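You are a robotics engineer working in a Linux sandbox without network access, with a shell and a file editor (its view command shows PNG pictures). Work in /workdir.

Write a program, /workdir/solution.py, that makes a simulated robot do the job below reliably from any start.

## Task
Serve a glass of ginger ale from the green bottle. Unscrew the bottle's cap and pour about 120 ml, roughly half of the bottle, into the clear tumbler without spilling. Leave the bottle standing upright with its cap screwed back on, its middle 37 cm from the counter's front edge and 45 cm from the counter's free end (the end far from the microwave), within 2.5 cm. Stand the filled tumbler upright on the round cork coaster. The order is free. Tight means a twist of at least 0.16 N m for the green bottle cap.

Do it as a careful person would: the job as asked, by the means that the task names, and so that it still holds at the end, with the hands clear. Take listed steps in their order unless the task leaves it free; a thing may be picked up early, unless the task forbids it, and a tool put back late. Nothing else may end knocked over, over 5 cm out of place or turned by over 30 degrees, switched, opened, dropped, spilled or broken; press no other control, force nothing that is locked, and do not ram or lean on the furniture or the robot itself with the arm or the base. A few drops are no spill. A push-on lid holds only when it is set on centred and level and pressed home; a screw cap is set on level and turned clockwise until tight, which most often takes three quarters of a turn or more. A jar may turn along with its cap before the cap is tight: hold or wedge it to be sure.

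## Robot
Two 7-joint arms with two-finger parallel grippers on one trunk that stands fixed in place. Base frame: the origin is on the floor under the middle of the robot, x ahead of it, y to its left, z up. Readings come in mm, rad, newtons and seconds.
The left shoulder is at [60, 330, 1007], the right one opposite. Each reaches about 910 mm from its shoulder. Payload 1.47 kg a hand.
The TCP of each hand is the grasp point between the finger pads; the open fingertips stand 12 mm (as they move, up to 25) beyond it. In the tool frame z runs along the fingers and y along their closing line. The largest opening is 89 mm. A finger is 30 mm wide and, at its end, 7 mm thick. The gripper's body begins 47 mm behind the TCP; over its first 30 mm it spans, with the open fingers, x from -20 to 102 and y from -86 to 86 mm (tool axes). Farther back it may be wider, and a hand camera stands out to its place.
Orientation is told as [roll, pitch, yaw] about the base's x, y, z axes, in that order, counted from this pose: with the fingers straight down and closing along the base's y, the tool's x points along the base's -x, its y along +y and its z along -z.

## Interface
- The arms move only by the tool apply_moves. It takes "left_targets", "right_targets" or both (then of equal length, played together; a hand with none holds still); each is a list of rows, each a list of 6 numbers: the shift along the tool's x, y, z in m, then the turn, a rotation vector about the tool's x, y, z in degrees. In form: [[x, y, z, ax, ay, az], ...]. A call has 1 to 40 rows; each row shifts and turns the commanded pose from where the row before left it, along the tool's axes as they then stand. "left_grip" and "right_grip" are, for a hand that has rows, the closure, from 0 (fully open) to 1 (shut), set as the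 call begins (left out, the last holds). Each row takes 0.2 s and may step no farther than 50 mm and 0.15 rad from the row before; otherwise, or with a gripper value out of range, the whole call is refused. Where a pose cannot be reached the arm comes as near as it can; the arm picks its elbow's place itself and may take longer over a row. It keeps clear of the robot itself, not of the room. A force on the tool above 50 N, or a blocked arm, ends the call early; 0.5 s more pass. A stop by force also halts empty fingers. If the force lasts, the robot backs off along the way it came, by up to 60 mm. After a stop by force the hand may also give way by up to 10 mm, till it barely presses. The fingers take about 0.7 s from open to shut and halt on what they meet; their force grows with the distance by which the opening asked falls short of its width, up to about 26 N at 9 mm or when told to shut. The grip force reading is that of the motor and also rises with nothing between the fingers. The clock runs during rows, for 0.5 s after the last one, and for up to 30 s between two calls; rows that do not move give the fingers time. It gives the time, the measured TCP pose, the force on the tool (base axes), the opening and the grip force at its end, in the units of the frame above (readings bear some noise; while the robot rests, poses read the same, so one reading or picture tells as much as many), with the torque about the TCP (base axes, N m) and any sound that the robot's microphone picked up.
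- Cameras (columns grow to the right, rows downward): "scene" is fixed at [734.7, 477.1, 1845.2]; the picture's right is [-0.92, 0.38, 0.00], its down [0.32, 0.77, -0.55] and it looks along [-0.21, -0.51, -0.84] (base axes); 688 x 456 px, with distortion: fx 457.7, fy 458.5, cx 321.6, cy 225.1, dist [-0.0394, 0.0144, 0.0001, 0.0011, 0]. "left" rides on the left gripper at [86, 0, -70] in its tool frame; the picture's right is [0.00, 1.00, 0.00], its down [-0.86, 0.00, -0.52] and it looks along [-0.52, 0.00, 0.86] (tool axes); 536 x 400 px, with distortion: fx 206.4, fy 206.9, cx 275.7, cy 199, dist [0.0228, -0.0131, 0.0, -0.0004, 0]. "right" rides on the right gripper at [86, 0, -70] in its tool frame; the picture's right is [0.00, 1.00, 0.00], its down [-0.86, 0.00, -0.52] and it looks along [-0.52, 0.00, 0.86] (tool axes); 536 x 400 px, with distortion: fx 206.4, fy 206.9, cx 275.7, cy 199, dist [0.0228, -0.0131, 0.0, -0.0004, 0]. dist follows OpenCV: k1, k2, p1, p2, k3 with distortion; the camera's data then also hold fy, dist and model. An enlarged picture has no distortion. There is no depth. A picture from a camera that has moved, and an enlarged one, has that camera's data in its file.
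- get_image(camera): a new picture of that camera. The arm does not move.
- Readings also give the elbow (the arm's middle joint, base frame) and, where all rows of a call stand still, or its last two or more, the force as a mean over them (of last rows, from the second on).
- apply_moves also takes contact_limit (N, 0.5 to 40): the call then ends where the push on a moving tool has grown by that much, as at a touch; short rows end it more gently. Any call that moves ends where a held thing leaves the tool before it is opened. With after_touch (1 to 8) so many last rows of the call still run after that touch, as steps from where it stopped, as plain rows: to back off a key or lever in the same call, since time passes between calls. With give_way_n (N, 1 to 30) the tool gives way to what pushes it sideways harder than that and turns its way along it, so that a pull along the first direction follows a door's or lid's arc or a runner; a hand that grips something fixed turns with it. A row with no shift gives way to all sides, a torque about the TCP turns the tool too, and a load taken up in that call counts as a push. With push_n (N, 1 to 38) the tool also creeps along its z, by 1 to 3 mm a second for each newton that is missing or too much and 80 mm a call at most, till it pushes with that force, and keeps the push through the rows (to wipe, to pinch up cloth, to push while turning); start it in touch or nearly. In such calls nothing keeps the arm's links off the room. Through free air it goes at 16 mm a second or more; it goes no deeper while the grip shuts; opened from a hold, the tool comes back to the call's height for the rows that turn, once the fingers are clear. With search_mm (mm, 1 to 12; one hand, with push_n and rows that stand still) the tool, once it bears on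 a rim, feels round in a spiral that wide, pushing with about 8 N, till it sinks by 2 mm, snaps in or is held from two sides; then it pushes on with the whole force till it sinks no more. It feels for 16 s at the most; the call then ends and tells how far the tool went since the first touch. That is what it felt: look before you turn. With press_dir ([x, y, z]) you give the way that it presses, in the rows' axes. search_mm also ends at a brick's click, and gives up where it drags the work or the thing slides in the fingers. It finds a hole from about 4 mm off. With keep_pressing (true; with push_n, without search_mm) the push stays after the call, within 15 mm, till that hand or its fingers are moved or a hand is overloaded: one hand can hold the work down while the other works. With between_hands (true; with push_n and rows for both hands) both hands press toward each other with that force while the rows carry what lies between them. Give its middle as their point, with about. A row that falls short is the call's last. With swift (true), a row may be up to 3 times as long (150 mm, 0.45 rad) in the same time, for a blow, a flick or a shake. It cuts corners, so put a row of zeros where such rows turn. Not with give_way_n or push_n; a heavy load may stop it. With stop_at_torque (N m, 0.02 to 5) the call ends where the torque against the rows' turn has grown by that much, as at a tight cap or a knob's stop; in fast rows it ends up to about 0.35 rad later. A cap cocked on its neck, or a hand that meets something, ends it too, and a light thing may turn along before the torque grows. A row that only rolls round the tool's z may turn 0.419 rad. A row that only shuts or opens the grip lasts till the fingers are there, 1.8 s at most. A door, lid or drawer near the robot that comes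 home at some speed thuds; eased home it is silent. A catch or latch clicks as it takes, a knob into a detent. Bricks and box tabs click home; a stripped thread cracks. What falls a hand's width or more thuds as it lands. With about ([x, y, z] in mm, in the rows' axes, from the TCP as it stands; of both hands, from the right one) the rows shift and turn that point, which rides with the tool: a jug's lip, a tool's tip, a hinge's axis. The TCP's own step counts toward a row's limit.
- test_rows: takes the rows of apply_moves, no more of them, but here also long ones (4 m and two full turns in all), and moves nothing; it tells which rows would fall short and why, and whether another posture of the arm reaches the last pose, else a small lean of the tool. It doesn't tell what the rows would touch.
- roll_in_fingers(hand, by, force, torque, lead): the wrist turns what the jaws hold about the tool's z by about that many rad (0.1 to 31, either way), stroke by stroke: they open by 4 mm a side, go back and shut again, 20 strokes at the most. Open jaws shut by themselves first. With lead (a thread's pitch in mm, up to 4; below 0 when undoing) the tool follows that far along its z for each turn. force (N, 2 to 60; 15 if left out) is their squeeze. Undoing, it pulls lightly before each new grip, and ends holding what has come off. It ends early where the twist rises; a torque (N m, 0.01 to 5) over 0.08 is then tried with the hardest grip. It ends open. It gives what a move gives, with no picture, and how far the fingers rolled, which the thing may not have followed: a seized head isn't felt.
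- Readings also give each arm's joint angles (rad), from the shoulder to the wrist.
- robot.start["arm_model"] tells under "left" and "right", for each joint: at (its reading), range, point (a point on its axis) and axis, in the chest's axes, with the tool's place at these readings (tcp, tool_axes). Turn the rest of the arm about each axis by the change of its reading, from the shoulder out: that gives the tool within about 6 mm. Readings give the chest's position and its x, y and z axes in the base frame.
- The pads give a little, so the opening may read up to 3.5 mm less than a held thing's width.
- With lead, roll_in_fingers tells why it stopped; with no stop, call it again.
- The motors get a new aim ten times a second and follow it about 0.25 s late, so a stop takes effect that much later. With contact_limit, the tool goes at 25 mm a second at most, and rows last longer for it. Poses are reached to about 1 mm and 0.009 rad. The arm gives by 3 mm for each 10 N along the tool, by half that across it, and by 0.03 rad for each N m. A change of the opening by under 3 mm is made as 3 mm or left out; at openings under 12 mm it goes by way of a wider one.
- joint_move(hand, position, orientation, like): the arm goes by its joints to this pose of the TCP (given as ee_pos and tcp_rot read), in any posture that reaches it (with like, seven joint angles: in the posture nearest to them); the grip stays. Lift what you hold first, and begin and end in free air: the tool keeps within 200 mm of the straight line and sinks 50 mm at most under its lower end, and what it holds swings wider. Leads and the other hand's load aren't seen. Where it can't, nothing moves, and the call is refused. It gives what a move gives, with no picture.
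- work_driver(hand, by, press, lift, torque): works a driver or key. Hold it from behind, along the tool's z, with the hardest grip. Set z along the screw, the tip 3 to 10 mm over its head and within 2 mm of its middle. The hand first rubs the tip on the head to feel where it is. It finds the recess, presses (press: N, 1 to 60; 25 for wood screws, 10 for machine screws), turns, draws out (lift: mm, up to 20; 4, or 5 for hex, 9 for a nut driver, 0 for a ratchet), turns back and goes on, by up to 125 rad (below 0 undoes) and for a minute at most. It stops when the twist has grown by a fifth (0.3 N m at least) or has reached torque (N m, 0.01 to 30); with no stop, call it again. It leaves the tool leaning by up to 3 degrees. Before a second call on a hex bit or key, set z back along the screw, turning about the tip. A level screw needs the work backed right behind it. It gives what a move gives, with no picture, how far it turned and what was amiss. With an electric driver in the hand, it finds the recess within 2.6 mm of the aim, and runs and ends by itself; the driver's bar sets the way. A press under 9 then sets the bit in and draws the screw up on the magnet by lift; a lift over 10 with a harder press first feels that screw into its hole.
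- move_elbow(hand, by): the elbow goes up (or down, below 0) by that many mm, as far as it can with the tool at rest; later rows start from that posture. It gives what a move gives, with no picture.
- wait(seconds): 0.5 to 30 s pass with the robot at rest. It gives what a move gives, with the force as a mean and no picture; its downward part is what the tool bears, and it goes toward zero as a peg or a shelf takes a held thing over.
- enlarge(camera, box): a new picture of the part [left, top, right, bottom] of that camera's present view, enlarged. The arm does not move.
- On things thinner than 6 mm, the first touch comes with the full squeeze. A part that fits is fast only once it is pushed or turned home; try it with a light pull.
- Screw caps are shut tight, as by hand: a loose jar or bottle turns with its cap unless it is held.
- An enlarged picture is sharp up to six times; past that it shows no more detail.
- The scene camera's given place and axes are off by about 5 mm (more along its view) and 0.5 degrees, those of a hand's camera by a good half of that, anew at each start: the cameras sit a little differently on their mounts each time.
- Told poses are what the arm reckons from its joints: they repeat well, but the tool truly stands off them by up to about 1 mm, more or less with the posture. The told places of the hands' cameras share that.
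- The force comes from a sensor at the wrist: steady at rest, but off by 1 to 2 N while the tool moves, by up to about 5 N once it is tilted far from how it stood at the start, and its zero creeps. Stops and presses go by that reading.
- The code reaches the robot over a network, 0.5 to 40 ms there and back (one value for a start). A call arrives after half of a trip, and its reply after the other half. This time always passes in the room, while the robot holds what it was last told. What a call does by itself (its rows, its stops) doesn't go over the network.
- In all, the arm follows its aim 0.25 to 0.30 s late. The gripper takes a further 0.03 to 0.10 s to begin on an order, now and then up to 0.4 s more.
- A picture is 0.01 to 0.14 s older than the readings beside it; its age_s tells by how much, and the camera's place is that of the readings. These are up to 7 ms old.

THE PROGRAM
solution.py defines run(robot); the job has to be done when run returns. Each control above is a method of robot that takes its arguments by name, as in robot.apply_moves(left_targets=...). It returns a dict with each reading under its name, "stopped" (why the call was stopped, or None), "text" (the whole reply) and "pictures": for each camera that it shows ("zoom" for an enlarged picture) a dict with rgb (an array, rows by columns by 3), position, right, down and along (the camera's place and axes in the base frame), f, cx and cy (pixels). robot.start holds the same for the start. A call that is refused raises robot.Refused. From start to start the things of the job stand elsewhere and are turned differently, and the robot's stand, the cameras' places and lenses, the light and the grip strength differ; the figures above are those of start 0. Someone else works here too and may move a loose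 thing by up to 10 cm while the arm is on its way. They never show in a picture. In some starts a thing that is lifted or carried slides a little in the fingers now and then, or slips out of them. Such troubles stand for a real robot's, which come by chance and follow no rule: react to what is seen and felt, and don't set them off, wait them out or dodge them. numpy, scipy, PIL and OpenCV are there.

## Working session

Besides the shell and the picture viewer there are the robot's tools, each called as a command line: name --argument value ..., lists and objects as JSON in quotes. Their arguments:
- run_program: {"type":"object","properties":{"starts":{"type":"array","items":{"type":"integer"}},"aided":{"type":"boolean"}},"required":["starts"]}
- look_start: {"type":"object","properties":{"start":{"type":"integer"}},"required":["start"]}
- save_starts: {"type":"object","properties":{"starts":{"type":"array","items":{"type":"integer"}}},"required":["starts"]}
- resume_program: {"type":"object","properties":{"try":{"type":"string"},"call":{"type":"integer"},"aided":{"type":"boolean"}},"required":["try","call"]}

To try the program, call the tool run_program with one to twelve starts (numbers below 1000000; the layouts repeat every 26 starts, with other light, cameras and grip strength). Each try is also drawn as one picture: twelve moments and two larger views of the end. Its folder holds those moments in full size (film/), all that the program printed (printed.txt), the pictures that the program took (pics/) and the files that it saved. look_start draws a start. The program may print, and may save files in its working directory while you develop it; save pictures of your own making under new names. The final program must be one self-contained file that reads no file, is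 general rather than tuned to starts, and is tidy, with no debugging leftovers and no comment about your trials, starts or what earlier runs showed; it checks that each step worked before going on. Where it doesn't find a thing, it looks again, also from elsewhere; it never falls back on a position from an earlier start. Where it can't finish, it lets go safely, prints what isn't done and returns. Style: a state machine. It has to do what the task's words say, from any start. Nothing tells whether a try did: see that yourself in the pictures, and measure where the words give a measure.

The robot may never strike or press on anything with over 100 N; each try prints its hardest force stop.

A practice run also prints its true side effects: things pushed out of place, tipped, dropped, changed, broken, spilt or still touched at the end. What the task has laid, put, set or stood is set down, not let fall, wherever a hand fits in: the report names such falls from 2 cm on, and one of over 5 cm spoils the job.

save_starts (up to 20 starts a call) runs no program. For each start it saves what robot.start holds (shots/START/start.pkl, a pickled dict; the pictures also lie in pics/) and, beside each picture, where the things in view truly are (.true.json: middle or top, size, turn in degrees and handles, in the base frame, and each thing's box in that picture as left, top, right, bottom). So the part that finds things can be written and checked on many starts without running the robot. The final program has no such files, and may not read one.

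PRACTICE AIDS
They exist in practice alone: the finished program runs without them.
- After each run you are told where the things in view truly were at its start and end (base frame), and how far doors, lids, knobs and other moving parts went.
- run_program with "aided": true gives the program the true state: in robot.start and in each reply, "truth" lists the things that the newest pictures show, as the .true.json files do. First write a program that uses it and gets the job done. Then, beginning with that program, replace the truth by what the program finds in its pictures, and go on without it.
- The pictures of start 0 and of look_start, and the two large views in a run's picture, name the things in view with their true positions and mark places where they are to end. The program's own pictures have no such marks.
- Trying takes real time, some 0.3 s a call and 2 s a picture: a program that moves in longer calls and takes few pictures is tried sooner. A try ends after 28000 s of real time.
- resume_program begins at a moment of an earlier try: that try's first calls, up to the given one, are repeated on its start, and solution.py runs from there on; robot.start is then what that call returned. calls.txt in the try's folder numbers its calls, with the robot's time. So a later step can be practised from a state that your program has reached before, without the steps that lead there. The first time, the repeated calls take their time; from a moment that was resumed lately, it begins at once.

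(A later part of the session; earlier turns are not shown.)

```bash
cd /workdir/dev; cat src/a_head.py src/c_plan.py
```

```text
"""Serve a glass of ginger ale: a state machine for a robot with two arms.

The tumbler is stood on the coaster.  One hand holds the bottle from the side while the other
takes the cap off and lays it by.  The pour is weighed at the wrist, the cap is screwed back on,
and the bottle is left at its place.  Lengths are in mm, in the robot's base frame.
"""
import collections
import copy
import functools
import itertools
import time
import types
import warnings

import cv2
import numpy as np
from scipy import ndimage
from scipy.optimize import least_squares
from scipy.spatial.transform import Rotation

# What the task asks for.
PORTION_ML = 120.0
PLACE_FROM_FRONT, PLACE_FROM_END = 370.0, 450.0
TIGHT_NM = 0.16

# The things.  Heights count from a thing's foot, outlines are (height, radius).
COUNTER_HEIGHT, COUNTER_DEPTH = 925.0, 680.0
BOTTLE_BODY = np.array([(0, 23), (6, 27), (87, 27), (100, 26), (110, 23), (120, 17.3), (130, 12)])
BOTTLE_NECK = np.array([(130, 12.3), (149, 12.3)])
BOTTLE_CAP = np.array([(133, 14.5), (137.3, 15), (151, 15), (152, 14)])
BOTTLE_R, MOUTH_H, MOUTH_R, LABEL_TOP = 27.0, 149.0, 12.3, 91.0
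RING_LOW, RING_TOP, RING_R = 133.0, 137.0, 14.5
CAP_R, CAP_H, CAP_TOP, THREAD_PITCH = 15.0, 15.0, 152.3, 3.0
TUMBLER_R, TUMBLER_H, RIM_R = 40.0, 92.0, 38.3
COASTER_R, COASTER_H = 50.0, 6.0

HANDS = ("left", "right")
OTHER = {"left": "right", "right": "left"}
SIDE = {"left": 1.0, "right": -1.0}
OPENING = 88.8
UP = np.array([0.0, 0.0, 1.0])
FINGERS_DOWN = np.diag([-1.0, 1.0, -1.0])


class Trouble(Exception):
    """A step has not worked."""


# ---------------------------------------------------------------------------- geometry

def turn(vector):
    """Rotation matrix of a rotation vector (or of a stack of them)."""
    return Rotation.from_rotvec(np.asarray(vector, float)).as_matrix()


def turn_of(matrix):
    """Rotation vector of a rotation matrix (or of a stack of them)."""
    return Rotation.from_matrix(matrix).as_rotvec()


def norm(vector):
    return np.linalg.norm(vector, axis=-1)


def unit(vector):
    return vector / norm(vector)[..., None]


def heading(degrees):
    angle = np.radians(degrees)
    return np.stack([np.cos(angle), np.sin(angle), np.zeros_like(angle)], -1)


def at(xy, z):
    return np.array([xy[0], xy[1], z], float)


def bearing(vector):
    return np.degrees(np.arctan2(vector[..., 1], vector[..., 0]))


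def aim(yaw, pitch):
    """Tool axes with the fingers along yaw, pitch degrees under level, and the camera on top."""
    ahead, pitch = heading(yaw), np.radians(pitch)[..., None]
    z = ahead * np.cos(pitch) - UP * np.sin(pitch)
    x = ahead * np.sin(pitch) + UP * np.cos(pitch)
    return np.stack([x, np.cross(z, x), z], -1)


def circle(radius, count=48):
    return radius * heading(np.arange(count) * 360.0 / count)


def box_points(low, high, spacing):
    """A lattice of points that fills a box."""
    ticks = [np.linspace(a, b, int(abs(b - a) // spacing) + 2) for a, b in zip(low, high)]
    return np.array(list(itertools.product(*ticks)))


def fingertip(width):
    """How far the fingertips stand beyond the TCP at this opening."""
    return np.sqrt(55.0 ** 2 - (35.5 - (OPENING - width) / 2) ** 2) - 30.0


def hand_boxes(width):
    """Boxes in tool axes that hold the gripper at this opening; the last one is its camera."""
    half, tip = width / 2, fingertip(width)
    boxes = [((-22, -52, -90), (22, 52, -47)), ((-34, -52, -150), (34, 52, -90)),
             ((-55, -22, -122), (-30, 22, -83))]
    for s in (-1, 1):
        boxes += [((-16, s * half, tip - 42), (16, s * (half + 13), tip)),
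                  ((-16, s * half, tip - 58), (16, s * (half + 26), tip - 42)),
                  ((-16, s * half, tip - 85), (16, s * (half + 42), tip - 58))]
    return boxes + [((72, -17, -100), (106, 17, -62))]


# ---------------------------------------------------------------------------- planning

Grip = collections.namedtuple("Grip", "height pitch width cost")
Leg = collections.namedtuple("Leg", "place axes width without load", defaults=(OPENING, (), 0.0))

HOLDER, CAPPER = "right", "left"
BODY_GRIP = Grip(61.0, 5.0, 52.0, 0.0)
GRIPS = {"bottle": [BODY_GRIP] + [Grip(155.0, pitch, 30.0, 6.0) for pitch in (25.0, 45.0, 65.0)],
         "tumbler": [Grip(74.0, pitch, 78.5, abs(pitch - 50) / 30) for pitch in (30, 50, 70, 88)]}
SIZES = {"bottle": (BOTTLE_R, CAP_TOP), "tumbler": (TUMBLER_R, TUMBLER_H),
         "cap": (CAP_R + 2, 2 * CAP_R)}
CAP_GRIP_H, CAP_OPENING, CAP_LOOK_H = 165.0, 46.0, 210.0
CAP_CARRY_H, CAP_HOVER_H, CAP_LOW_H = 165.0, 50.0, 12.0
STANDOFF, LIFT, FREE_H, CLUTTER_H = 80.0, 26.0, 225.0, 190.0
WRIST_REACH = 635.0

# Where the loose cap's middle lies in the tool, with the fingers straight down and slanting;
# and the pitches at which it is picked up and laid down: unlike ones give it a quarter turn.
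STRAIGHT_PINCH, SLANT_PINCH = (0.0, 0.0, CAP_GRIP_H - CAP_TOP + CAP_H / 2), (-9.0, 0.0, 23.2)
CAP_PITCHES = ((90.0, 90.0), (30.0, 30.0), (30.0, 120.0), (120.0, 30.0))

# Postures to start from; mirrored poses of the two arms have the same joint angles.
SEEDS = np.array([[0.5, -0.05, -0.25, 1.45, 0.0, 1.74, 0.25],
                  [-0.4, 0.55, 0.1, 1.8, 1.65, 1.4, -2.35],
                  [-0.8, 0.75, 0.7, 1.7, 1.2, 1.4, -1.9],
                  [0.9, 0.55, -0.1, 1.8, -1.65, 1.4, 2.35]])

# The way of the bottle's lip: tilt, distance short of the tumbler's middle, height over its rim.
LIP_WAY = np.array([(0, 100, 83), (22, 64, 82), (45, 24, 62), (60, 19, 39), (80, 15, 23),
                    (95, 13, 17), (115, 11, 17)], float)


class Arm:
    """One arm's kinematics, for stacks of postures."""

    def __init__(self, model, chest_place, chest_axes):
        chest = np.array(chest_axes, float)
        self.zero = np.array(model["at"])
        self.low, self.high = np.array(model["range"]).T
        self.pivots = np.array(model["point"]) @ chest + chest_place
        self.hinges = unit(np.array(model["axis"]) @ chest)
        self.tcp = np.array(model["tcp"]) @ chest + chest_place
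        self.axes = Rotation.from_matrix((np.array(model["tool_axes"]) @ chest).T).as_matrix()
        self.shoulder = self.pivots[1]

    def forward(self, q):
        """The tool's place and axes, and each joint's pivot and hinge."""
        axes, shift = np.tile(np.eye(3), (len(q), 1, 1)), np.zeros((len(q), 3))
        pivots, hinges = [], []
        for angle, pivot, hinge in zip((q - self.zero).T, self.pivots, self.hinges):
            pivots.append(axes @ pivot + shift)
            hinges.append(axes @ hinge)
            axes = axes @ turn(angle[:, None] * hinge)
            shift = pivots[-1] - axes @ pivot
        return axes @ self.tcp + shift, axes @ self.axes, np.stack(pivots, 1), np.stack(hinges, 1)

    def solve(self, q, place, axes, rounds):
        """Postures that reach the poses with the least change, and by how many mm they miss."""
        for k in range(rounds + 1):
            tcp, tool, pivots, hinges = self.forward(q)
            error = np.hstack([(place - tcp) / 300, turn_of(axes @ tool.transpose(0, 2, 1))])
            if k == rounds:
                return q, 300 * norm(error)
            rates = np.concatenate([np.cross(hinges, tcp[:, None] - pivots) / 300, hinges], 2)
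            gram = rates.transpose(0, 2, 1) @ rates + 5e-4 * np.eye(6)
            change = (rates @ np.linalg.solve(gram, error[..., None]))[..., 0]
            change /= np.maximum(np.abs(change).max(1, keepdims=True) / 0.4, 1)
            q = np.clip(q + change, self.low, self.high)

    def balls(self, q):
        """Middles of the balls that hold the arm's links; their radii are BALL_RADII."""
        tcp, tool, pivots, hinges = self.forward(q)
        elbow, wrist = pivots[:, 3], pivots[:, 4]
        forearm = unit(hinges[:, 4] * ((wrist - elbow) * hinges[:, 4]).sum(1, keepdims=True))
        middles = [(self.shoulder + elbow) / 2, elbow, elbow - 80 * hinges[:, 3]]
        middles += [wrist - back * forearm - aside * hinges[:, 3]
                    for back, aside in ((285, 82), (215, 50), (215, 0), (145, 0), (75, 0))]
        middles += [wrist + aside * hinges[:, 5] for aside in (-55, 55)]
        middles += [tcp + tool @ point for point in ((0, 0, -255), (0, 0, -210), (0, 0, -165),
                                                     (0, 0, -110), (89, 0, -81), (0, 0, -35))]
        return np.stack(middles, 1)


BALL_RADII = np.array([60, 65, 55, 55, 50, 50, 48, 48, 48, 48, 45, 45, 45, 62, 30, 65], float)
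WRIST, LINKS = 8, 13


@functools.lru_cache(maxsize=None)
def hand_points(width):
    return np.vstack([box_points(low, high, 45.0) for low, high in hand_boxes(width)])


class World:
    """The counter, the clutter on it, and where the things of the job stand."""

    def __init__(self, corner, clutter, feet):
        self.corner, self.top, self.feet = corner, corner[2], feet
        self.cap_axis = UP
        self.goal = corner + (PLACE_FROM_FRONT, PLACE_FROM_END, 0)
        grid = plan_grid(SURVEY_LOW, SURVEY_HIGH, MAP_STEP, self.top)
        for foot in feet.values():
            clutter = clutter & (norm((grid - foot)[..., :2]) > 75)
        self.to_clutter = np.maximum(ndimage.distance_transform_edt(~clutter) * MAP_STEP - 22, 0)

    def inside(self, points):
        """How far inside the counter's front edge and free end."""
        return (points[..., :2] - self.corner[:2]).min(-1)

    def clearance(self, points, without=()):
        """Distance from points to the wall, the clutter and the things."""
        height = points[..., 2] - self.top
        cells = np.clip((points[..., :2] - SURVEY_LOW) / MAP_STEP + 0.5, 0,
                        np.array(self.to_clutter.shape) - 1).astype(int)
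        gap = np.hypot(self.to_clutter[cells[..., 0], cells[..., 1]],
                       np.maximum(height - CLUTTER_H, 0))
        gap = np.minimum(gap, self.corner[0] + COUNTER_DEPTH - points[..., 0])
        for name, (radius, tall) in SIZES.items():
            if name in self.feet and name not in without:
                away = points - self.feet[name]
                gap = np.minimum(gap, np.hypot(np.maximum(norm(away[..., :2]) - radius, 0),
                                               np.maximum(away[..., 2] - tall, 0)))
        return gap

    def above(self, points):
        """Distance from points to the counter."""
        return np.hypot(np.minimum(self.inside(points), 0), np.maximum(points[..., 2] - self.top, 0))

    def free_spots(self, name, low, high, step):
        """Spots of the bare counter where this thing could stand."""
        spots = plan_grid(low, high, step, self.top).reshape(-1, 3).astype(float)
        radius = SIZES[name][0]
        room = np.minimum(self.clearance(spots, (name,)), self.inside(spots))
        return spots[(room > radius + 45)
                     & (norm(spots - self.feet["coaster"]) > radius + COASTER_R + 15)]

    def supposing(self, **feet):
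        """The world with things at other feet, or (None) gone."""
        other = copy.copy(self)
        other.feet = {name: foot for name, foot in {**self.feet, **feet}.items() if foot is not None}
        return other


def strain(value, least, easy):
    """A cost that grows as value sinks from easy to least, and is endless below that."""
    return np.where(value < least, np.inf, np.maximum((easy - value) / (easy - least), 0) ** 2)


def posture_cost(arm, q, world, others, leg):
    """How awkward postures are: near a joint's end, the arm's full reach, or anything else."""
    tcp, tool, pivots, _ = arm.forward(q)
    balls = arm.balls(q)
    points = tcp[:, None] + hand_points(leg.width) @ tool.transpose(0, 2, 1)
    links = np.minimum(world.clearance(balls, leg.without), world.above(balls)) - BALL_RADII
    costs = [3 * strain(np.minimum(q - arm.low, arm.high - q).min(1), 0.1, 0.45),
             3 * strain(WRIST_REACH - norm(pivots[:, 4] - arm.shoulder), 0, 50),
             4 * strain(links[:, :WRIST].min(1), 15, 55),
             4 * strain(links[:, WRIST:LINKS].min(1), 6, 35),
             4 * strain(world.clearance(points, leg.without).min(1), 7, 45),
             strain(world.above(points).min(1), 6, 12),
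             3 * strain((norm(balls[:, :, None] - others) - BALL_RADII
                         - BALL_RADII[:, None]).min((1, 2)), 5, 60),
             3 * strain((norm(balls[:, WRIST:, None] - balls[:, None, :2]) - BALL_RADII[WRIST:, None]
                         - BALL_RADII[:2]).min((1, 2)), 10, 60),
             3 * strain(norm((balls[:, WRIST:] - arm.shoulder)[..., :2]).min(1), 150, 220)]
    if leg.load:
        under = tcp * (1, 1, 0) + world.top * UP
        costs += [4 * strain(world.clearance(under, leg.without) - leg.load, 0, 45),
                  4 * strain(world.inside(under), 10, leg.load + 45)]
    if leg.load and "tumbler" not in leg.without:
        costs.append(4.0 * (norm((tcp - world.feet["coaster"])[:, :2]) < COASTER_R + leg.load))
    return sum(costs)


def rehearse(arm, q, cost, legs, world, others):
    """Follows the legs from a stack of postures as the arm would.  Gives end postures and costs."""
    q, cost = q.copy(), cost + np.zeros(len(q))
    for leg in legs:
        live = np.flatnonzero(np.isfinite(cost))
        if not len(live):
            break
        place, axes, _, _ = arm.forward(q[live])
        shift = np.broadcast_to(leg.place, (len(q), 3))[live] - place
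        swing = turn_of(np.broadcast_to(leg.axes, (len(q), 3, 3))[live] @ axes.transpose(0, 2, 1))
        count = int(max(norm(shift).max() / 35, norm(swing).max() / 0.2)) + 1
        worst = np.zeros(len(live))
        for share in np.linspace(0, 1, count + 1)[1:]:
            k = np.flatnonzero(np.isfinite(worst))
            if not len(k):
                break
            moved, miss = arm.solve(q[live[k]], place[k] + share * shift[k],
                                    turn(share * swing[k]) @ axes[k], 2)
            jump = np.abs(moved - q[live[k]]).max(1)
            worst[k] = np.maximum(worst[k], posture_cost(arm, moved, world, others, leg)
                                  + strain(-miss, -3, -2) + 3 * strain(-jump, -0.6, -0.3))
            q[live[k]] = moved
        cost[live] += worst
    return q, cost


def enter(arm, seeds, leg, world, others):
    """Postures in which the arm stands at a leg's end, and their costs."""
    q, miss = arm.solve(seeds, leg.place, leg.axes, 18)
    return q, posture_cost(arm, q, world, others, leg) + strain(-miss, -2, -1)


def choices(**options):
    """Every combination of the options, as arrays of equal length."""
    picks = np.array(list(itertools.product(*(range(len(v)) for v in options.values()))))
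    picks = picks.reshape(-1, len(options)).T
    return types.SimpleNamespace(**{name: np.asarray(values, float)[pick]
                                    for (name, values), pick in zip(options.items(), picks)})


def reach_legs(world, name, foot, grip, yaw):
    """From free air down to the place before a thing, and on to the grip."""
    axes, grasp = aim(yaw, grip.pitch), foot + grip.height * UP
< truncated lines 333-357 >
...  if gaps[0] > 0 > gaps.min():
            near = np.argmax(gaps < 12)
            axes = turn(shares[near] * turn_of(end.axes @ start.axes.T)) @ start.axes
            high, low = Leg(way[near], axes), Leg(at(way[near], world.top + grip.height + 12), axes)
            return legs[:k] + [high, low, high] + legs[k:]
    return legs


def pour_leg(tumbler, yaw, tilt, slid=(0.0, 0.0)):
    """The holder's pose with the bottle tilted over the tumbler.

    slid is how far the mouth lies off its place in the upright grip: ahead, and up.
    """
    ahead = heading(yaw)
    toward = np.cross(ahead, UP)
    offset = slid[0] * ahead + (slid[1] + MOUTH_H - BODY_GRIP.height) * UP + MOUTH_R * toward
    short, over = (np.interp(tilt, LIP_WAY[:, 0], column) for column in LIP_WAY.T[1:])
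    tip = turn(np.radians(tilt) * ahead)
    lip = tumbler - short * toward + (TUMBLER_H + over) * UP
    return Leg(lip - np.einsum("...ij,...j->...i", tip, offset), tip @ aim(yaw, BODY_GRIP.pitch),
               BODY_GRIP.width, ("bottle", "tumbler"))


def pour_legs(tumbler, yaw):
    beside = pour_leg(tumbler, yaw, 0)._replace(without=("bottle",), load=BOTTLE_R)
    return [beside] + [pour_leg(tumbler, yaw, tilt) for tilt in (22, 45, 60, 80, 102)]


def holder_legs(world, foot, first, yaw=None):
    """The holder's way to the bottle, and on through a pour at this yaw if there is one."""
    legs = [leg._replace(without=("bottle",))
            for leg in reach_legs(world, "bottle", foot, BODY_GRIP, first)]
    if yaw is not None:
        legs += carry_legs("bottle", BODY_GRIP, [(foot, first)])[:1]
        legs += pour_legs(world.feet["tumbler"], yaw)
    return legs


def neck_leg(foot, height, yaw):
    return Leg(foot + height * UP, aim(yaw, 90.0), CAP_OPENING, ("bottle",))


def pinch_leg(foot, axis, yaw, pitch, over=0.0):
    """The pose that has the loose cap between the fingertips, or one so far over it."""
    axes, pinch = aim(yaw, pitch), STRAIGHT_PINCH if pitch == 90 else SLANT_PINCH
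    return Leg(foot + cap_middle(axis) + np.multiply.outer(over, UP) - axes @ pinch, axes, CAP_OPENING)


class Planner:
    """Plans by rehearsing many ways at once.  The arm that does not work waits, parked."""

    def __init__(self, arms):
        self.arms = arms
        self.parked = {hand: self.posture(hand, (350, 520, 1215), 30, 90) for hand in HANDS}
        self.others = {hand: arms[OTHER[hand]].balls(self.parked[OTHER[hand]][None])[0]
                       for hand in HANDS}

    def posture(self, hand, place, yaw, pitch):
        """A plain posture for a pose given for the left hand, and mirrored for the right."""
        place = np.multiply(place, (1, SIDE[hand], 1))
        return self.arms[hand].solve(SEEDS[:1], place, aim(SIDE[hand] * yaw, pitch), 40)[0][0]

    def swing_cost(self, world, hand, start, end, others=None):
        """The cost of going from one posture to another by the joints."""
        arm, share = self.arms[hand], np.linspace(0, 1, 25)[1:, None]
        q = start + share * (end - start)
        tcp = arm.forward(np.vstack([start, q]))[0]
        astray = norm(tcp[1:] - tcp[0] - share * (tcp[-1] - tcp[0])).max()
        sinks = min(tcp[0, 2], tcp[-1, 2]) - tcp[:, 2].min()
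        cost = posture_cost(arm, q, world, self.others[hand] if others is None else others,
                            Leg(None, None)).max()
        return cost + strain(-astray, -190, -140) + strain(-sinks, -45, -25)

    def pick(self, world, hand, postures, costs):
        """The cheapest way that the arm can swing into from where it is parked."""
        order = np.argsort(costs)[:12]
        totals = [costs[k] + self.swing_cost(world, hand, self.parked[hand], postures[k])
                  if np.isfinite(costs[k]) else np.inf for k in order]
        return order[np.argmin(totals)], min(totals)

    def transfer(self, world, name, target, grips):
        """The best way for one hand to stand a thing at the target, or None."""
        foot, best = world.feet[name], None
        aside = np.cross(UP, unit((target - foot) * (1, 1, 0) + (1e-6, 0, 0)))
        after = world.supposing(**{name: target})
        for bends in ([0.0], [-220.0, -150.0, -90.0, 90.0, 150.0, 220.0]):
            for grip, hand in itertools.product(grips, HANDS):
                if best and best.cost < grip.cost + 1:
                    continue
                arm, others = self.arms[hand], self.others[hand]
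                slants = -SIDE[hand] * (np.arange(20, 120, 15) if grip is BODY_GRIP
                                        else np.arange(-60, 61, 30))
                c = choices(seed=SEEDS, first=slants, last=slants, bend=bends)
                first = bearing(foot - arm.shoulder) + c.first
                last = bearing(target - arm.shoulder) + c.last
                via = (foot + target) / 2 + c.bend[:, None] * aside
                stops = [(foot, first), (via, (first + last) / 2), (target, last)]
                legs = reach_legs(world, name, foot, grip, first) + carry_legs(name, grip, stops)
                q, cost = enter(arm, c.seed, legs[0], world, others)
                end, cost = rehearse(arm, q, cost, legs[1:], world, others)
                entry, ready, _ = reach_legs(world, name, target, grip, last)
                _, cost = rehearse(arm, end, cost, [ready._replace(without=(name,)), entry],
                                   after, others)
                cost += grip.cost + np.abs(first - last) / 90 + np.abs(c.bend) / 100
                k, total = self.pick(world, hand, q, cost)
                if total < (best.cost if best else np.inf):
                    best = types.SimpleNamespace(hand=hand, grip=grip, first=first[k], last=last[k],
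                                                 via=via[k], posture=q[k], cost=total)
            if best and best.cost < 12:
                break
        return best

    def pourings(self, world, sites):
        """The yaws of the holder, and what pouring so would cost at each site of the tumbler."""
        arm, others, yaws = self.arms[HOLDER], self.others[HOLDER], np.arange(12.0, 135, 12)
        c = choices(seed=SEEDS[1:3], site=sites, yaw=yaws)
        legs = [leg._replace(without=("bottle", "tumbler")) for leg in pour_legs(c.site, c.yaw)]
        q, cost = enter(arm, c.seed, legs[0], world, others)
        cost = rehearse(arm, q, cost, legs[1:], world, others)[1]
        return yaws, cost.reshape(2, len(sites), len(yaws)).min(0)

    def serving(self, world, pouring=True):
        """Where the bottle is opened or shut, how it is held and how it is poured, or None."""
        holder, capper, others = self.arms[HOLDER], self.arms[CAPPER], self.others[HOLDER]
        world, yaws = world.supposing(cap=None), [75.0]
        if pouring:
            yaws, (cost,) = self.pourings(world, [world.feet["tumbler"]])
            yaws = [yaws[k] for k in np.argsort(cost)[:4] if np.isfinite(cost[k])]
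        if not yaws:
            return None

        stations = np.vstack([world.feet["bottle"],
                              world.free_spots("bottle", (430, -240), (640, 330), 30)])
        legs = [neck_leg(stations, h, bearing(stations - capper.shoulder))
                for h in (FREE_H + 10, CAP_GRIP_H)]
        capping, merit = rehearse(capper, np.tile(self.parked[CAPPER], (len(stations), 1)), 0.0,
                                  legs, world, self.others[CAPPER])
        near = pour_leg(world.feet["tumbler"], yaws[0], 0).place if pouring else stations[0]
        merit += norm(stations - near) / 100 + 3 * strain(world.inside(stations), 0, 150)
        merit[1:] += 8
        picks = [k for k in np.argsort(merit)[:30] if np.isfinite(merit[k])]
        if not picks:
            return None

        c = choices(seed=SEEDS[1:3], pick=picks, slant=np.arange(25, 105, 15), yaw=yaws)
        pick = c.pick.astype(int)
        foot = stations[pick]
        first = bearing(foot - holder.shoulder) + c.slant
        legs = holder_legs(world, foot, first, c.yaw if pouring else None)
        q, cost = enter(holder, c.seed, legs[0], world, others)
        held, cost = rehearse(holder, q, cost + merit[pick] + np.abs(first - c.yaw) / 60, legs[1:3],
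                              world, others)
        apart = norm(holder.balls(held)[:, :, None] - capper.balls(capping[pick])[:, None, :LINKS])
        cost += 3 * strain((apart - BALL_RADII[:, None] - BALL_RADII[:LINKS]).min((1, 2)), 20, 80)
        cost = rehearse(holder, held, cost, legs[3:], world, others)[1]
        k, total = self.pick(world, HOLDER, q, cost)
        if not np.isfinite(total):
            return None
        return types.SimpleNamespace(hand=HOLDER, grip=BODY_GRIP, station=foot[k], first=first[k],
                                     yaw=c.yaw[k] if pouring else None, posture=q[k], held=held[k],
                                     capping=capping[pick[k]], cost=total)

    def sites(self, world):
        """Places to fill the tumbler at, the best first."""
        free = world.free_spots("tumbler", (540, -20), (690, 260), 70)
        free = free[norm(free - world.feet["bottle"]) > 130]
        cost = self.pourings(world, free)[1].min(1) + norm(free - (580, 120, world.top)) / 100
        offers = [(world.feet["tumbler"], 0.5), (world.feet["coaster"] + COASTER_H * UP, 0.0)]
        rated = []
        for site, extra in offers + [(free[k], 3.0) for k in np.argsort(cost)[:2]]:
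            serving = self.serving(world.supposing(tumbler=site))
            if serving:
                rated.append((serving.cost + extra, site))
        return [site for _, site in sorted(rated, key=lambda pair: pair[0])]

    def cap_ways(self, world, serving, spots):
        """The likeliest ways for the cap from the neck to these spots: via, spot and merit.

        They keep off the holder and the counter's edge, and bend round the tumbler.
        """
        capper, foot = self.arms[CAPPER], serving.station
        over = pinch_leg(spots, UP, bearing(spots - capper.shoulder), 90.0, CAP_CARRY_H)
        cost = enter(capper, np.tile(serving.capping, (len(spots), 1)), over, world,
                     self.others[CAPPER])[1]
        c = choices(spot=spots, bend=(0, -60, 60, -110, 110))
        away = c.spot - foot
        via = foot + away / 2 + c.bend[:, None] * np.cross(UP, unit(away + 1e-6))
        path = np.vstack([np.linspace(foot, via, 8)[2:], np.linspace(via, c.spot, 8)])
        merit = (norm(away) / 50 + np.abs(c.bend) / 60 + 3 * strain(world.inside(path).min(0), 20, 140)
                 + np.minimum(3 * strain(norm(path - world.feet["tumbler"]).min(0), 55, 110), 12)
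                 + strain((unit(path - foot + 1e-6) @ heading(serving.first)).min(0), -0.5, 0.2))
        picks = np.argsort(merit + np.repeat(cost, 5))[:100]
        return via[picks], c.spot[picks], merit[picks]

    def resting(self, world, serving, spots=None):
        """The best spot for the cap to wait on while the holder has the bottle, or None."""
        holder, capper, foot = self.arms[HOLDER], self.arms[CAPPER], serving.station
        world = world.supposing(bottle=foot, cap=None)
        if spots is None:
            spots = world.free_spots("cap", foot[:2] - 315, foot[:2] + 360, 30)
        vias, spots, merit = self.cap_ways(world, serving, spots)
        c = choices(pick=range(len(spots)), slant=np.arange(-135, 136, 45), swing=(-90, 90))
        pick, ahead = c.pick.astype(int), bearing(foot - capper.shoulder)
        spot, yaw = spots[pick], ahead + c.slant
        way = [pinch_leg(under, UP, ahead + share * c.slant, 90.0, CAP_CARRY_H)
               for under, share in ((foot, 0), (vias[pick], 0.5), (spot, 1))]
        q, cost = rehearse(capper, np.tile(serving.capping, (len(pick), 1)), merit[pick], way[1:],
                           world.supposing(bottle=None), self.others[CAPPER])
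        cost += (np.abs(c.slant) + np.abs(c.slant + c.swing)) / 200
        legs = [pinch_leg(spot, UP, turned, 90.0, CAP_LOW_H) for turned in (yaw, yaw + c.swing)]
        cost = rehearse(capper, q, cost, legs, world, holder.balls(serving.held[None])[0])[1]
        legs = holder_legs(world, foot, serving.first, serving.yaw)
        order = np.argsort(cost)
        tries = order[np.sort(np.unique(spot[order], return_index=True, axis=0)[1])][:8]
        totals = [rehearse(holder, serving.posture[None], cost[k], legs, world.supposing(cap=spot[k]),
                           self.others[HOLDER])[1][0] for k in tries]
        if not np.isfinite(totals).any():
            return None
        k = tries[np.argmin(totals)]
        return types.SimpleNamespace(spot=spot[k], yaw=yaw[k], swing=c.swing[k], cost=min(totals),
                                     way=[Leg(leg.place[k], leg.axes[k]) for leg in way])

    def righting(self, world, target):
        """The best way for one hand to bring the cap nearer to lying top up at the target, or None."""
        foot, axis, best = world.feet["cap"], world.cap_axis, None
        world, lying = world.supposing(cap=None), abs(axis[2]) < 0.5
        yaws = bearing(axis) + np.arange(0, 360, 180 if lying else 30)
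        spots = np.vstack([target, world.free_spots("cap", (470, -200), (700, 450), 70)])
        for hand, (first, last) in itertools.product(HANDS, CAP_PITCHES[:None if lying else -1]):
            arm, others, c = self.arms[hand], self.others[hand], choices(seed=SEEDS, yaw=yaws)
            entry, near = (pinch_leg(foot, axis, c.yaw, first, over) for over in (FREE_H - 25, 15.0))
            start, cost = enter(arm, c.seed, entry, world, others)
            q, cost = rehearse(arm, start, cost, [near], world, others)
            picks = [k for k in np.argsort(cost)[:5] if np.isfinite(cost[k])]
            if not picks:
                continue
            d = choices(pick=picks, spot=spots, swing=(-90, -45, 0, 45, 90), over=(LIFT, 180.0))
            pick = d.pick.astype(int)
            yaw = c.yaw[pick]
            after = aim(yaw + d.swing, last) @ aim(yaw, first).transpose(0, 2, 1) @ axis
            cost = (cost[pick] + 15 * (1 - after[:, 2]) + norm(d.spot - target) / 40 + d.over / 30
                    + np.abs(d.swing) / 90 + 3 * strain(world.inside(d.spot), 20, 140))
            cost[np.argsort(cost)[250:]] = np.inf
            legs = [pinch_leg(foot, axis, yaw, first, d.over)]
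            legs += [pinch_leg(d.spot, after, yaw + d.swing, last, over)
                     for over in (d.over, 15.0, FREE_H - 25)]
            k, total = self.pick(world, hand, start[pick],
                                 rehearse(arm, q[pick], cost, legs, world, others)[1])
            if total < (best.cost if best else np.inf):
                best = types.SimpleNamespace(hand=hand, posture=start[pick[k]], yaw=yaw[k], first=first,
                                             last=last, swing=d.swing[k], over=d.over[k],
                                             spot=d.spot[k], after=after[k], cost=total)
        return best
```

```bash
cd /workdir/dev; cat src/d_body.py src/d_gauge.py; sed -n 1,330p src/e_job.py
```

```text
# ---------------------------------------------------------------------------- the robot

STILL = [0.0] * 6


def opened(hand, width):
    """The option that sets a hand's opening as a move begins."""
    return {hand + "_grip": float(1 - width / OPENING)}


class Body:
    """The robot's controls, in terms of poses in the base frame."""

    def __init__(self, robot):
        self.robot, self.now = robot, robot.start
        self.arms = {hand: Arm(self.now["arm_model"][hand], self.now["chest position"],
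                               self.now["chest axes"]) for hand in HANDS}
        self.mounts = {camera: np.zeros(6) for camera in HANDS + ("scene",)}
        self.first_views = {camera: self.view(camera, self.now["pictures"][camera])
                            for camera in self.mounts}
        self.first_poses = {hand: self.pose(hand) for hand in HANDS}

    def call(self, control, **arguments):
        try:
            self.now = {**self.now, **getattr(self.robot, control)(**arguments)}
        except self.robot.Refused as refusal:
            raise Trouble(f"{control} was refused: {refusal}") from refusal
        return self.now

    def pose(self, hand):
        axes = Rotation.from_euler("xyz", self.now[hand + "_tcp_rot"]).as_matrix() @ FINGERS_DOWN
        return np.array(self.now[hand + "_ee_pos"], float), axes

    def posture(self, hand):
        return np.array(self.now[hand + "_joint angles"], float)

    def width(self, hand):
        return self.now[hand + "_width"]

    def rows(self, hand, legs, step, swing):
        """The rows that take the tool past the ends of the legs."""
        (place, axes), rows = self.pose(hand), []
        for leg in legs:
            twist = turn_of(axes.T @ leg.axes)
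            count = int(max(norm(leg.place - place) / step, norm(twist) / swing)) + 1
            for k in range(count):
                shift = (axes @ turn(twist * k / count)).T @ (leg.place - place) / count
                rows.append([*(shift / 1000).tolist(), *np.degrees(twist / count).tolist()])
            place, axes = leg.place, leg.axes
        return rows

    def play(self, hand, rows, **options):
        """Plays rows; tells why they were stopped, or None."""
        for k in range(0, len(rows), 40):
            if self.call("apply_moves", **{hand + "_targets": rows[k:k + 40]}, **options)["stopped"]:
                break
        return self.now["stopped"]

    def check_arrival(self, hand, leg):
        place, axes = self.pose(hand)
        if norm(place - leg.place) > 6 or norm(turn_of(axes.T @ leg.axes)) > 0.06:
            raise Trouble(f"the {hand} hand has not arrived")

    def move(self, hand, legs, step=45.0, **options):
        """Moves the tool along the legs, and checks that it has arrived."""
        if self.play(hand, self.rows(hand, legs, step, 0.14), **options):
            raise Trouble(f"the {hand} hand was stopped on its way")
        self.check_arrival(hand, legs[-1])

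    def move_both(self, legs):
        """Moves each hand along its leg, both at once."""
        rows = {hand: self.rows(hand, [leg], 48.0, 0.145) for hand, leg in legs.items()}
        count = max(map(len, rows.values()))
        self.call("apply_moves", **{hand + "_targets": (some + [STILL] * count)[:count]
                                    for hand, some in rows.items()})
        for hand, leg in legs.items():
            self.check_arrival(hand, leg)

    def shifted(self, hand, shift):
        place, axes = self.pose(hand)
        return Leg(place + shift, axes)

    def roll(self, hand, angle):
        """Rolls the tool about its own z."""
        count = int(abs(angle) / 0.41) + 1
        if self.play(hand, [[0.0] * 5 + [float(np.degrees(angle)) / count]] * count):
            raise Trouble(f"the {hand} hand was stopped as it rolled")

    def grip(self, hand, width):
        self.play(hand, [STILL], **opened(hand, width))
        return self.width(hand)

    def go(self, hand, posture):
        """Takes the arm to a posture by its joints."""
        if np.abs(self.posture(hand) - posture).max() < 0.03:
            return
        (place,), (axes,), _, _ = self.arms[hand].forward(posture[None])
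        with warnings.catch_warnings():
            warnings.simplefilter("ignore")
            angles = Rotation.from_matrix(axes @ FINGERS_DOWN).as_euler("xyz")
        self.call("joint_move", hand=hand, position=place.tolist(), orientation=angles.tolist(),
                  like=posture.tolist())
        if self.now["stopped"] or norm(self.pose(hand)[0] - place) > 10:
            raise Trouble(f"the {hand} arm has not reached its posture")

    def bears(self, hand):
        """The downward force on the resting tool."""
        return -self.call("wait", seconds=0.5)[hand + "_mean force"][2]

    def solids(self, camera):
        """Clouds of points on the parts of the robot that can hide things from a camera."""
        solids = []
        for hand in HANDS:
            place, axes = self.pose(hand)
            boxes = hand_boxes(self.width(hand))
            for low, high in boxes[:-1] if hand == camera else boxes:
                points = box_points(np.minimum(low, high) - 1, np.maximum(low, high) + 1, 20.0)
                solids.append(place + points @ axes.T)
            if hand != camera:
                ball = unit(box_points((-1, -1, -1), (1, 1, 1), 0.9))
                middles = self.arms[hand].balls(self.posture(hand)[None])[0]
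                solids += [middle + radius * ball
                           for middle, radius in zip(middles[:LINKS], BALL_RADII)]
        return solids

    def view(self, camera, picture):
        return View(camera, picture, self.mounts[camera], self.solids(camera))

    def look(self, camera):
        return self.view(camera, self.call("get_image", camera=camera)["pictures"][camera])

    def outlook(self, camera):
        """What a camera would take in now, without a new picture."""
        view = copy.copy(self.first_views[camera])
        if camera in HANDS:
            (old_place, old_axes), (place, axes) = self.first_poses[camera], self.pose(camera)
            view.told_place = place + axes @ old_axes.T @ (view.told_place - old_place)
            view.told_axes = axes @ old_axes.T @ view.told_axes
        view.mask(self.solids(camera))
        return view

    def zoom(self, camera, points):
        """An enlarged picture of the part of a camera's view that holds the points."""
        view = self.outlook(camera)
        size = np.array(view.free.shape[::-1])
        pixels = view.project(points[view.rays(points)[:, 2] > 15])
        if not len(pixels):
            return self.look(camera)
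        low, high = np.clip(pixels.min(0), 0, size), np.clip(pixels.max(0), 0, size)
        span = size * np.clip(((high - low) / size).max(), 1 / 6, 1)
        low = np.clip((low + high - span) / 2, 0, size - span)
        box = [int(v) for v in (*low, *(low + span))]
        return self.view(camera, self.call("enlarge", camera=camera, box=box)["pictures"]["zoom"])


# ---------------------------------------------------------------------------- the drink

# What the bottle holds (ml): standing, up to a level (mm); and at rest at a tilt (degrees).
FILLED = np.array([(91, 195), (105, 225), (110, 233), (120, 245), (130, 252), (149, 259)], float)
HOLDS = np.array([(45, 260), (56, 250), (64, 239), (68, 230), (72, 215), (76, 192), (80, 158),
                  (84, 120), (88, 82), (92, 47), (96, 19), (100, 5)], float)
DRAIN_S, ML_PER_N = 2.7, 100.0
EMPTY_N = {"bottle": 0.15, "tumbler": 2.6}

# How much may stand over the lip: no more for a calm stream, no less for one that won't dribble.
MOST_HEAD_ML, LEAST_HEAD_ML = 55.0, 18.0


class Gauge:
    """Reckons how much has left the bottle, for each amount that it may have held at first.

    What stands over the lip drains off at a rate in step with it.  The level that was seen, and
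    the weight lost while the bottle rests at a tilt, tell which amount to believe in.
    """

    def __init__(self):
        self.first = np.arange(130.0, 260.0)
        self.left = self.first.copy()
        self.prior = np.ones(len(self.first))
        self.level = None
        self.rests = []
        self.clock, self.tilt = 0.0, 0.0

    def see(self, level):
        self.level = level
        if level is not None:
            self.prior = 1 + 100 * np.exp(-((self.first - np.interp(level, *FILLED.T)) / 6) ** 2)

    def run(self, clock, tilt):
        """Lets the drink run till this time, while the bottle turns evenly to this tilt."""
        count = 20
        share = 1 - np.exp(-max(clock - self.clock, 0) / count / DRAIN_S)
        for angle in np.linspace(self.tilt, tilt, count):
            self.left -= share * np.maximum(self.left - np.interp(angle, *HOLDS.T), 0)
        self.clock, self.tilt = max(clock, self.clock), tilt

    def turn(self, start, end, tilt):
        """Notes a move of the wrist; it changes the zero of the weighing."""
        self.run(start, self.tilt)
        self.run(end, tilt)
        self.rests.append([])

    def weigh(self, clock, newtons):
        self.run(clock, self.tilt)
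        self.rests[-1].append(newtons * ML_PER_N - self.left)

    def mean(self, amounts):
        misfit = sum(len(rest) * np.var(rest, 0) for rest in self.rests if rest) / 4.5 ** 2
        return np.average(amounts, weights=self.prior * np.exp((np.min(misfit) - misfit) / 2))

    @property
    def poured(self):
        return self.mean(self.first - self.left)

    def weight(self, name):
        drink = self.poured if name == "tumbler" else self.mean(self.left)
        return EMPTY_N[name] + drink / ML_PER_N

    def next_tilt(self):
        left = self.mean(self.left)
        doubt = np.sqrt(self.mean((self.left - left) ** 2))
        head = min(MOST_HEAD_ML - doubt, PORTION_ML - self.poured + LEAST_HEAD_ML)
        return np.interp(head - left, -HOLDS[:, 1], HOLDS[:, 0])

    def full_at(self):
        """The time at which the portion is out, if the tilt stays."""
        head = self.mean(np.maximum(self.left - np.interp(self.tilt, *HOLDS.T), 0))
        owed = max(PORTION_ML - self.poured, 0)
        return self.clock - DRAIN_S * np.log(1 - owed / head) if owed < head else np.inf


# ---------------------------------------------------------------------------- the job

THINGS = ("bottle", "coaster", "tumbler")
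EXTENTS = {**SIZES, "coaster": (COASTER_R, COASTER_H)}
Hold = collections.namedtuple("Hold", "name grip tare")
CapWay = collections.namedtuple("CapWay", "hand legs spot axis")

# Where the left hand looks at the counter from (place, yaw, pitch); the right one mirrors it.
LOOKOUTS = [((400, 260, 1220), -90, 90), ((480, 220, 1190), 0, 90), ((600, 240, 1180), 0, 48)]

CAP_STEP = 15.0
MOVED_MM, PLACED_MM = 15.0, 13.0
ROW_S, LAG_S = 0.2, 0.25
MOST_SETBACKS, MOST_STEPS = 14, 120


def hull(name, foot, reach):
    """Points round the space that a thing takes up within reach of this foot."""
    radius, height = EXTENTS[name]
    ring = foot + circle(radius + reach, 16)
    return np.vstack([ring, ring + height * UP])


def worth(view, name, foot):
    """How good a view is for looking at a thing."""
    return view.shows(hull(name, foot, 0)) - norm(view.place - foot) / 3000


def sleeve(foot, radius, *heights):
    return foot + np.vstack([circle(radius, 8) + h * UP for h in heights])


class Job:
    """The state machine.  Each state is a method that returns the next state, or None at the end.

    survey -> decide -> transfer -> decide
                     -> prepare -> transfer or right_cap -> decide
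                                -> hold -> uncap -> pour -> put_back -> recap -> decide
                     -> inspect -> the end
    A step that fails raises Trouble, which leads to recover and from there to decide.
    """

    def __init__(self, robot):
        self.body = Body(robot)
        self.planner = Planner(self.body.arms)
        self.gauge = Gauge()
        self.world = None
        self.lookout = 0            # at which of the lookouts the hands are, during a search
        self.held = {}              # the Hold of each hand that has the bottle or the tumbler
        self.cap = "on"             # "on" the neck, "held", "down", "missing", or "lost" for good
        self.cap_misses = 0
        self.cap_tight = True
        self.cap_way = None         # how the cap that is held gets onto the counter
        self.served = False
        self.slid = np.zeros(2)     # how far the bottle's mouth lies off its place in the holder
        self.site = None            # where the tumbler is to be filled
        self.errand = None          # name, target and way of the next thing to carry
        self.serving = None         # where the bottle is opened, and how it is poured
        self.resting = None         # where the cap waits meanwhile
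        self.setbacks = 0

    def run(self):
        state, steps = self.survey, 0
        while state:
            steps += 1
            try:
                state = state()
            except Trouble as trouble:
                print(f"{state.__name__}: {trouble}")
                self.setbacks += 1
                if state == self.give_up:
                    break
                state = self.put_back if state == self.pour else self.recover
            if state and (self.setbacks > MOST_SETBACKS or steps > MOST_STEPS):
                state = self.give_up
        for line in self.left_undone():
            print("Not done:", line)

    def left_undone(self):
        if not self.served:
            yield f"the pour ({self.gauge.poured:.0f} ml are in the tumbler)"
        if not self.cap_tight:
            yield "the cap is not tight on the bottle"
        if not self.world or not self.in_place("bottle"):
            yield "the bottle is not at its place"
        if not self.world or not self.in_place("tumbler"):
            yield "the tumbler is not on the coaster"

    def home(self, name):
        """Where a thing is to end."""
        return self.world.goal if name == "bottle" else self.world.feet["coaster"] + COASTER_H * UP

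    def in_place(self, name):
        return norm(self.world.feet[name] - self.home(name)) < PLACED_MM

    # ------------------------------------------------------------------------ looking

    def find(self, name, views, low, high, z):
        if name == "cap":
            views = [view.without(hull("bottle", self.world.feet["bottle"], 5)) for view in views]
        return find_thing(name, views, low, high, z, self.cap == "on")

    def sight(self, name, camera, near, reach):
        """Where a thing stands, if an enlarged picture shows it within reach of near."""
        view = self.body.zoom(camera, hull(name, near, reach))
        foot, score = self.find(name, [view], near[:2] - reach, near[:2] + reach + 1, near[2])[0]
        if score >= 1 and name in ("tumbler", "cap") and self.world:
            z = self.world.top + COASTER_H * (norm((foot - self.world.feet["coaster"])[:2]) < 45)
            if abs(z - foot[2]) > 1:
                foot, score = self.find(name, [view], foot[:2] - 20, foot[:2] + 20, z)[0]
        return foot if score >= 1 else None

    def cameras_on(self, name, near):
        """The cameras that have a thing's place in view, the best first."""
        rated = [(worth(self.body.outlook(camera), name, near), camera) for camera in self.body.mounts]
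        return [camera for rating, camera in sorted(rated, reverse=True) if rating > 0.2]

    def glance(self, name, camera):
        """Where a thing shows, or None.  It must not show far from where it was."""
        was = self.world.feet[name]
        for reach in (25, 120):
            foot = self.sight(name, camera, was, reach)
            if foot is not None and norm(foot - was) > MOVED_MM:
                self.world.feet[name] = foot
                raise Trouble(f"the {name} has moved by {norm(foot - was):.0f} mm")
            if foot is not None:
                return foot
        return None

    def refresh(self, name, camera):
        """Notes a thing's place anew if it shows, and gives it."""
        foot = self.glance(name, camera)
        if foot is not None:
            self.world.feet[name] = foot
        return self.world.feet[name]

    def confirm(self, name, camera):
        """Finds a thing where it was, and notes its place anew."""
        foot = self.glance(name, camera)
        if foot is None:
            raise Trouble(f"the {name} does not show where it stood")
        self.world.feet[name] = foot
        return foot

    def look_round(self, name):
        """Makes sure, before a thing is carried, that the others have not been moved."""
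        for other in THINGS:
            if other != name:
                for camera in self.cameras_on(other, self.world.feet[other])[:1]:
                    self.glance(other, camera)

    def find_again(self, name):
        """Looks for a thing near its last place, and then all over the counter."""
        for reach in (25, 120):
            for camera in self.cameras_on(name, self.world.feet[name])[:2]:
                foot = self.sight(name, camera, self.world.feet[name], reach)
                if foot is not None:
                    return foot
        return self.search(name, self.tour(), self.world.corner)

    def go_to_lookout(self, number):
        """Takes both hands from one lookout to another, by way of those between."""
        while self.lookout != number:
            self.lookout += 1 if number > self.lookout else -1
            place, yaw, pitch = LOOKOUTS[self.lookout]
            self.body.move_both({hand: Leg(np.multiply(place, (1, SIDE[hand], 1)),
                                           aim(SIDE[hand] * yaw, pitch)) for hand in HANDS})

    def tour(self):
        """Pictures of the counter from each lookout with each hand, in that order."""
        views, self.lookout = [], 0
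        for hand in HANDS:
            self.rise(hand)
            self.body.go(hand, self.planner.posture(hand, *LOOKOUTS[0]))
        for number in range(len(LOOKOUTS)):
            self.go_to_lookout(number)
            views += [self.body.look(hand) for hand in HANDS]
        return views

    def search(self, name, views, corner):
        """Finds a thing anywhere on the counter, in views that begin with those of a tour.

        What does not show plainly in them is sought in enlarged pictures, from the best lookouts.
        """
        low = corner[:2] + 15
        high = np.array([corner[0] + COUNTER_DEPTH - 20, 760.0 if name == "cap" else 620.0])
        found = self.find(name, views, low, high, corner[2])
        if name in ("bottle", "coaster") and found[0][1] >= 1:
            return found[0][0]
        patches = plan_grid(np.maximum(low, (0, -600)) + 100, high - (150, 0), 200, corner[2])
        guesses = [(foot, 25) for foot, _ in found]
        guesses += [(spot, 110) for spot in patches.reshape(-1, 3).astype(float)]
        for near, reach in guesses:
            ratings = [worth(view, name, near) for view in views[:2 * len(LOOKOUTS)]]
            for k in np.argsort(ratings)[:-3:-1]:
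                self.go_to_lookout(k // 2)
                foot = self.sight(name, views[k].camera, near, reach)
                if foot is not None:
                    return foot
        raise Trouble(f"the {name} is not to be found")

    def find_cap(self):
        """Looks for the loose cap.  If it is not on the counter, it may be back on the neck."""
        feet = self.world.feet
        try:
            feet.setdefault("cap", feet["bottle"])
            feet["cap"], self.cap = self.find_again("cap"), "down"
        except Trouble as trouble:
            print(trouble)
            del feet["cap"]
            self.cap_misses += 1
            self.cap = "on" if self.cap_misses < 2 else "lost"

    def examine_cap(self, hand):
        """Sees from near where and how the loose cap lies."""
        world, foot = self.world, self.confirm("cap", hand)
        view = self.body.zoom(hand, hull("cap", foot, 10))
        world.feet["cap"], world.cap_axis = cap_attitude(view, foot, world.cap_axis)

    def look_at_mouth(self):
        """Sees how the open bottle lies in the holder."""
        body = self.body
        view, (place, axes) = body.look(HOLDER), body.pose(HOLDER)
        upright = aim(0.0, BODY_GRIP.pitch) @ axes.T
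        view.told_place = upright @ (view.told_place - place)
        view.told_axes = upright @ view.told_axes
        shift, score = neck_shift(view, -BODY_GRIP.height * UP)
        if score < 0.3 or abs(shift[0]) > 18 or abs(shift[2]) > 12:
            raise Trouble("the bottle has shifted in the fingers")
        self.slid = shift[::2]

    # ------------------------------------------------------------------------ handling

    def rise(self, hand):
        """Takes a hand up into free air."""
        top = self.world.top if self.world else COUNTER_HEIGHT
        short = top + FREE_H - self.body.pose(hand)[0][2]
        if short > 10:
            self.body.move(hand, [self.body.shifted(hand, short * UP)])

    def park(self, hand):
        self.rise(hand)
        self.body.go(hand, self.planner.parked[hand])

    def swing_in(self, hand, posture):
        """Takes the working arm to a posture, with the other one out of its way."""
        self.park(OTHER[hand])
        if not self.planner.swing_cost(self.world, hand, self.body.posture(hand), posture) < 5:
            self.park(hand)
        self.body.go(hand, posture)

    def take(self, name, way):
        """Reaches for a thing, looking at it on the way, and grips it."""
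        body, hand = self.body, way.hand
        self.swing_in(hand, way.posture)
        foot = self.confirm(name, hand)
        body.move(hand, reach_legs(self.world, name, foot, way.grip, way.first)[1:2])
        foot = self.confirm(name, hand)
        if way.grip == BODY_GRIP and self.gauge.level is None and not self.gauge.poured:
            self.gauge.see(liquid_level(body.zoom(hand, sleeve(foot, 32, 80, 140)), foot))
        self.held[hand] = Hold(name, way.grip, 0.0)
        body.move(hand, reach_legs(self.world, name, foot, way.grip, way.first)[2:], 10.0,
                  contact_limit=4.0)
        self.glance(name, hand)
        self.close(hand)

    def close(self, hand):
        self.held[hand] = self.held[hand]._replace(tare=self.body.bears(hand))
        self.body.grip(hand, 0.0)
        self.check_hold(hand)

    def holds(self, hand):
        return abs(self.body.width(hand) - self.held[hand].grip.width) < 4

    def check_hold(self, hand):
        if not self.holds(hand):
            raise Trouble(f"the {self.held[hand].name} is not in the {hand} hand as it should be")

    def hangs(self, hand):
        """Whether the hand, and not the counter, bears the thing's weight."""
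        name, _, tare = self.held[hand]
        return self.body.bears(hand) - tare > self.gauge.weight(name) / 2

    def guard(self, hand):
        """The change of force that tells that a carried thing has sunk or met something."""
        return float(np.clip(0.8 * self.gauge.weight(self.held[hand].name), 1.4, 1.8))

    def carry(self, hand, legs):
        """Carries a thing along the legs.  Where it has slipped down, it is gripped anew."""
        body, (name, grip, _) = self.body, self.held[hand]
        legs = with_dip(self.world, name, grip, [Leg(*body.pose(hand))] + legs)[1:]
        halts, aloft = 0, self.hangs(hand)
        while legs:
            start = body.pose(hand)[0]
            stopped = body.play(hand, body.rows(hand, legs[:1], 10.0, 0.1),
                                contact_limit=self.guard(hand) if aloft else 9.0)
            self.check_hold(hand)
            if not stopped:
                body.check_arrival(hand, legs[0])
            aloft = self.hangs(hand) and not (stopped and legs[0].place[2] < start[2] - 8)
            if not aloft:
                halts += 2
                self.regrip(hand)
                place, axes = body.pose(hand)
                legs.insert(0, Leg(at(place, legs[0].place[2]), axes))
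            elif stopped:
                halts += norm(body.pose(hand)[0] - start) < 8
            else:
                del legs[0]
            if halts > 6:
                raise Trouble(f"the {name} keeps slipping or meets something")

    def set_down(self, hand, foot):
        """Lowers what a hand holds till it stands at the foot."""
        body, (name, grip, _) = self.body, self.held[hand]
        leg = Leg(foot + (grip.height - 8) * UP, body.pose(hand)[1])
        for again in range(3):
            stopped = body.play(hand, body.rows(hand, [leg], 3.5, 0.1), contact_limit=3.5)
            place = body.pose(hand)[0]
            self.world.feet[name] = at(place, foot[2])
            blocked = "blocked" in (stopped or "")
            if (again and stopped and not blocked) or not self.hangs(hand):
                return
            if blocked:
                body.call("move_elbow", hand=hand, by=40.0)
        raise Trouble(f"the {name} has not touched down")

    def stand(self, hand):
```

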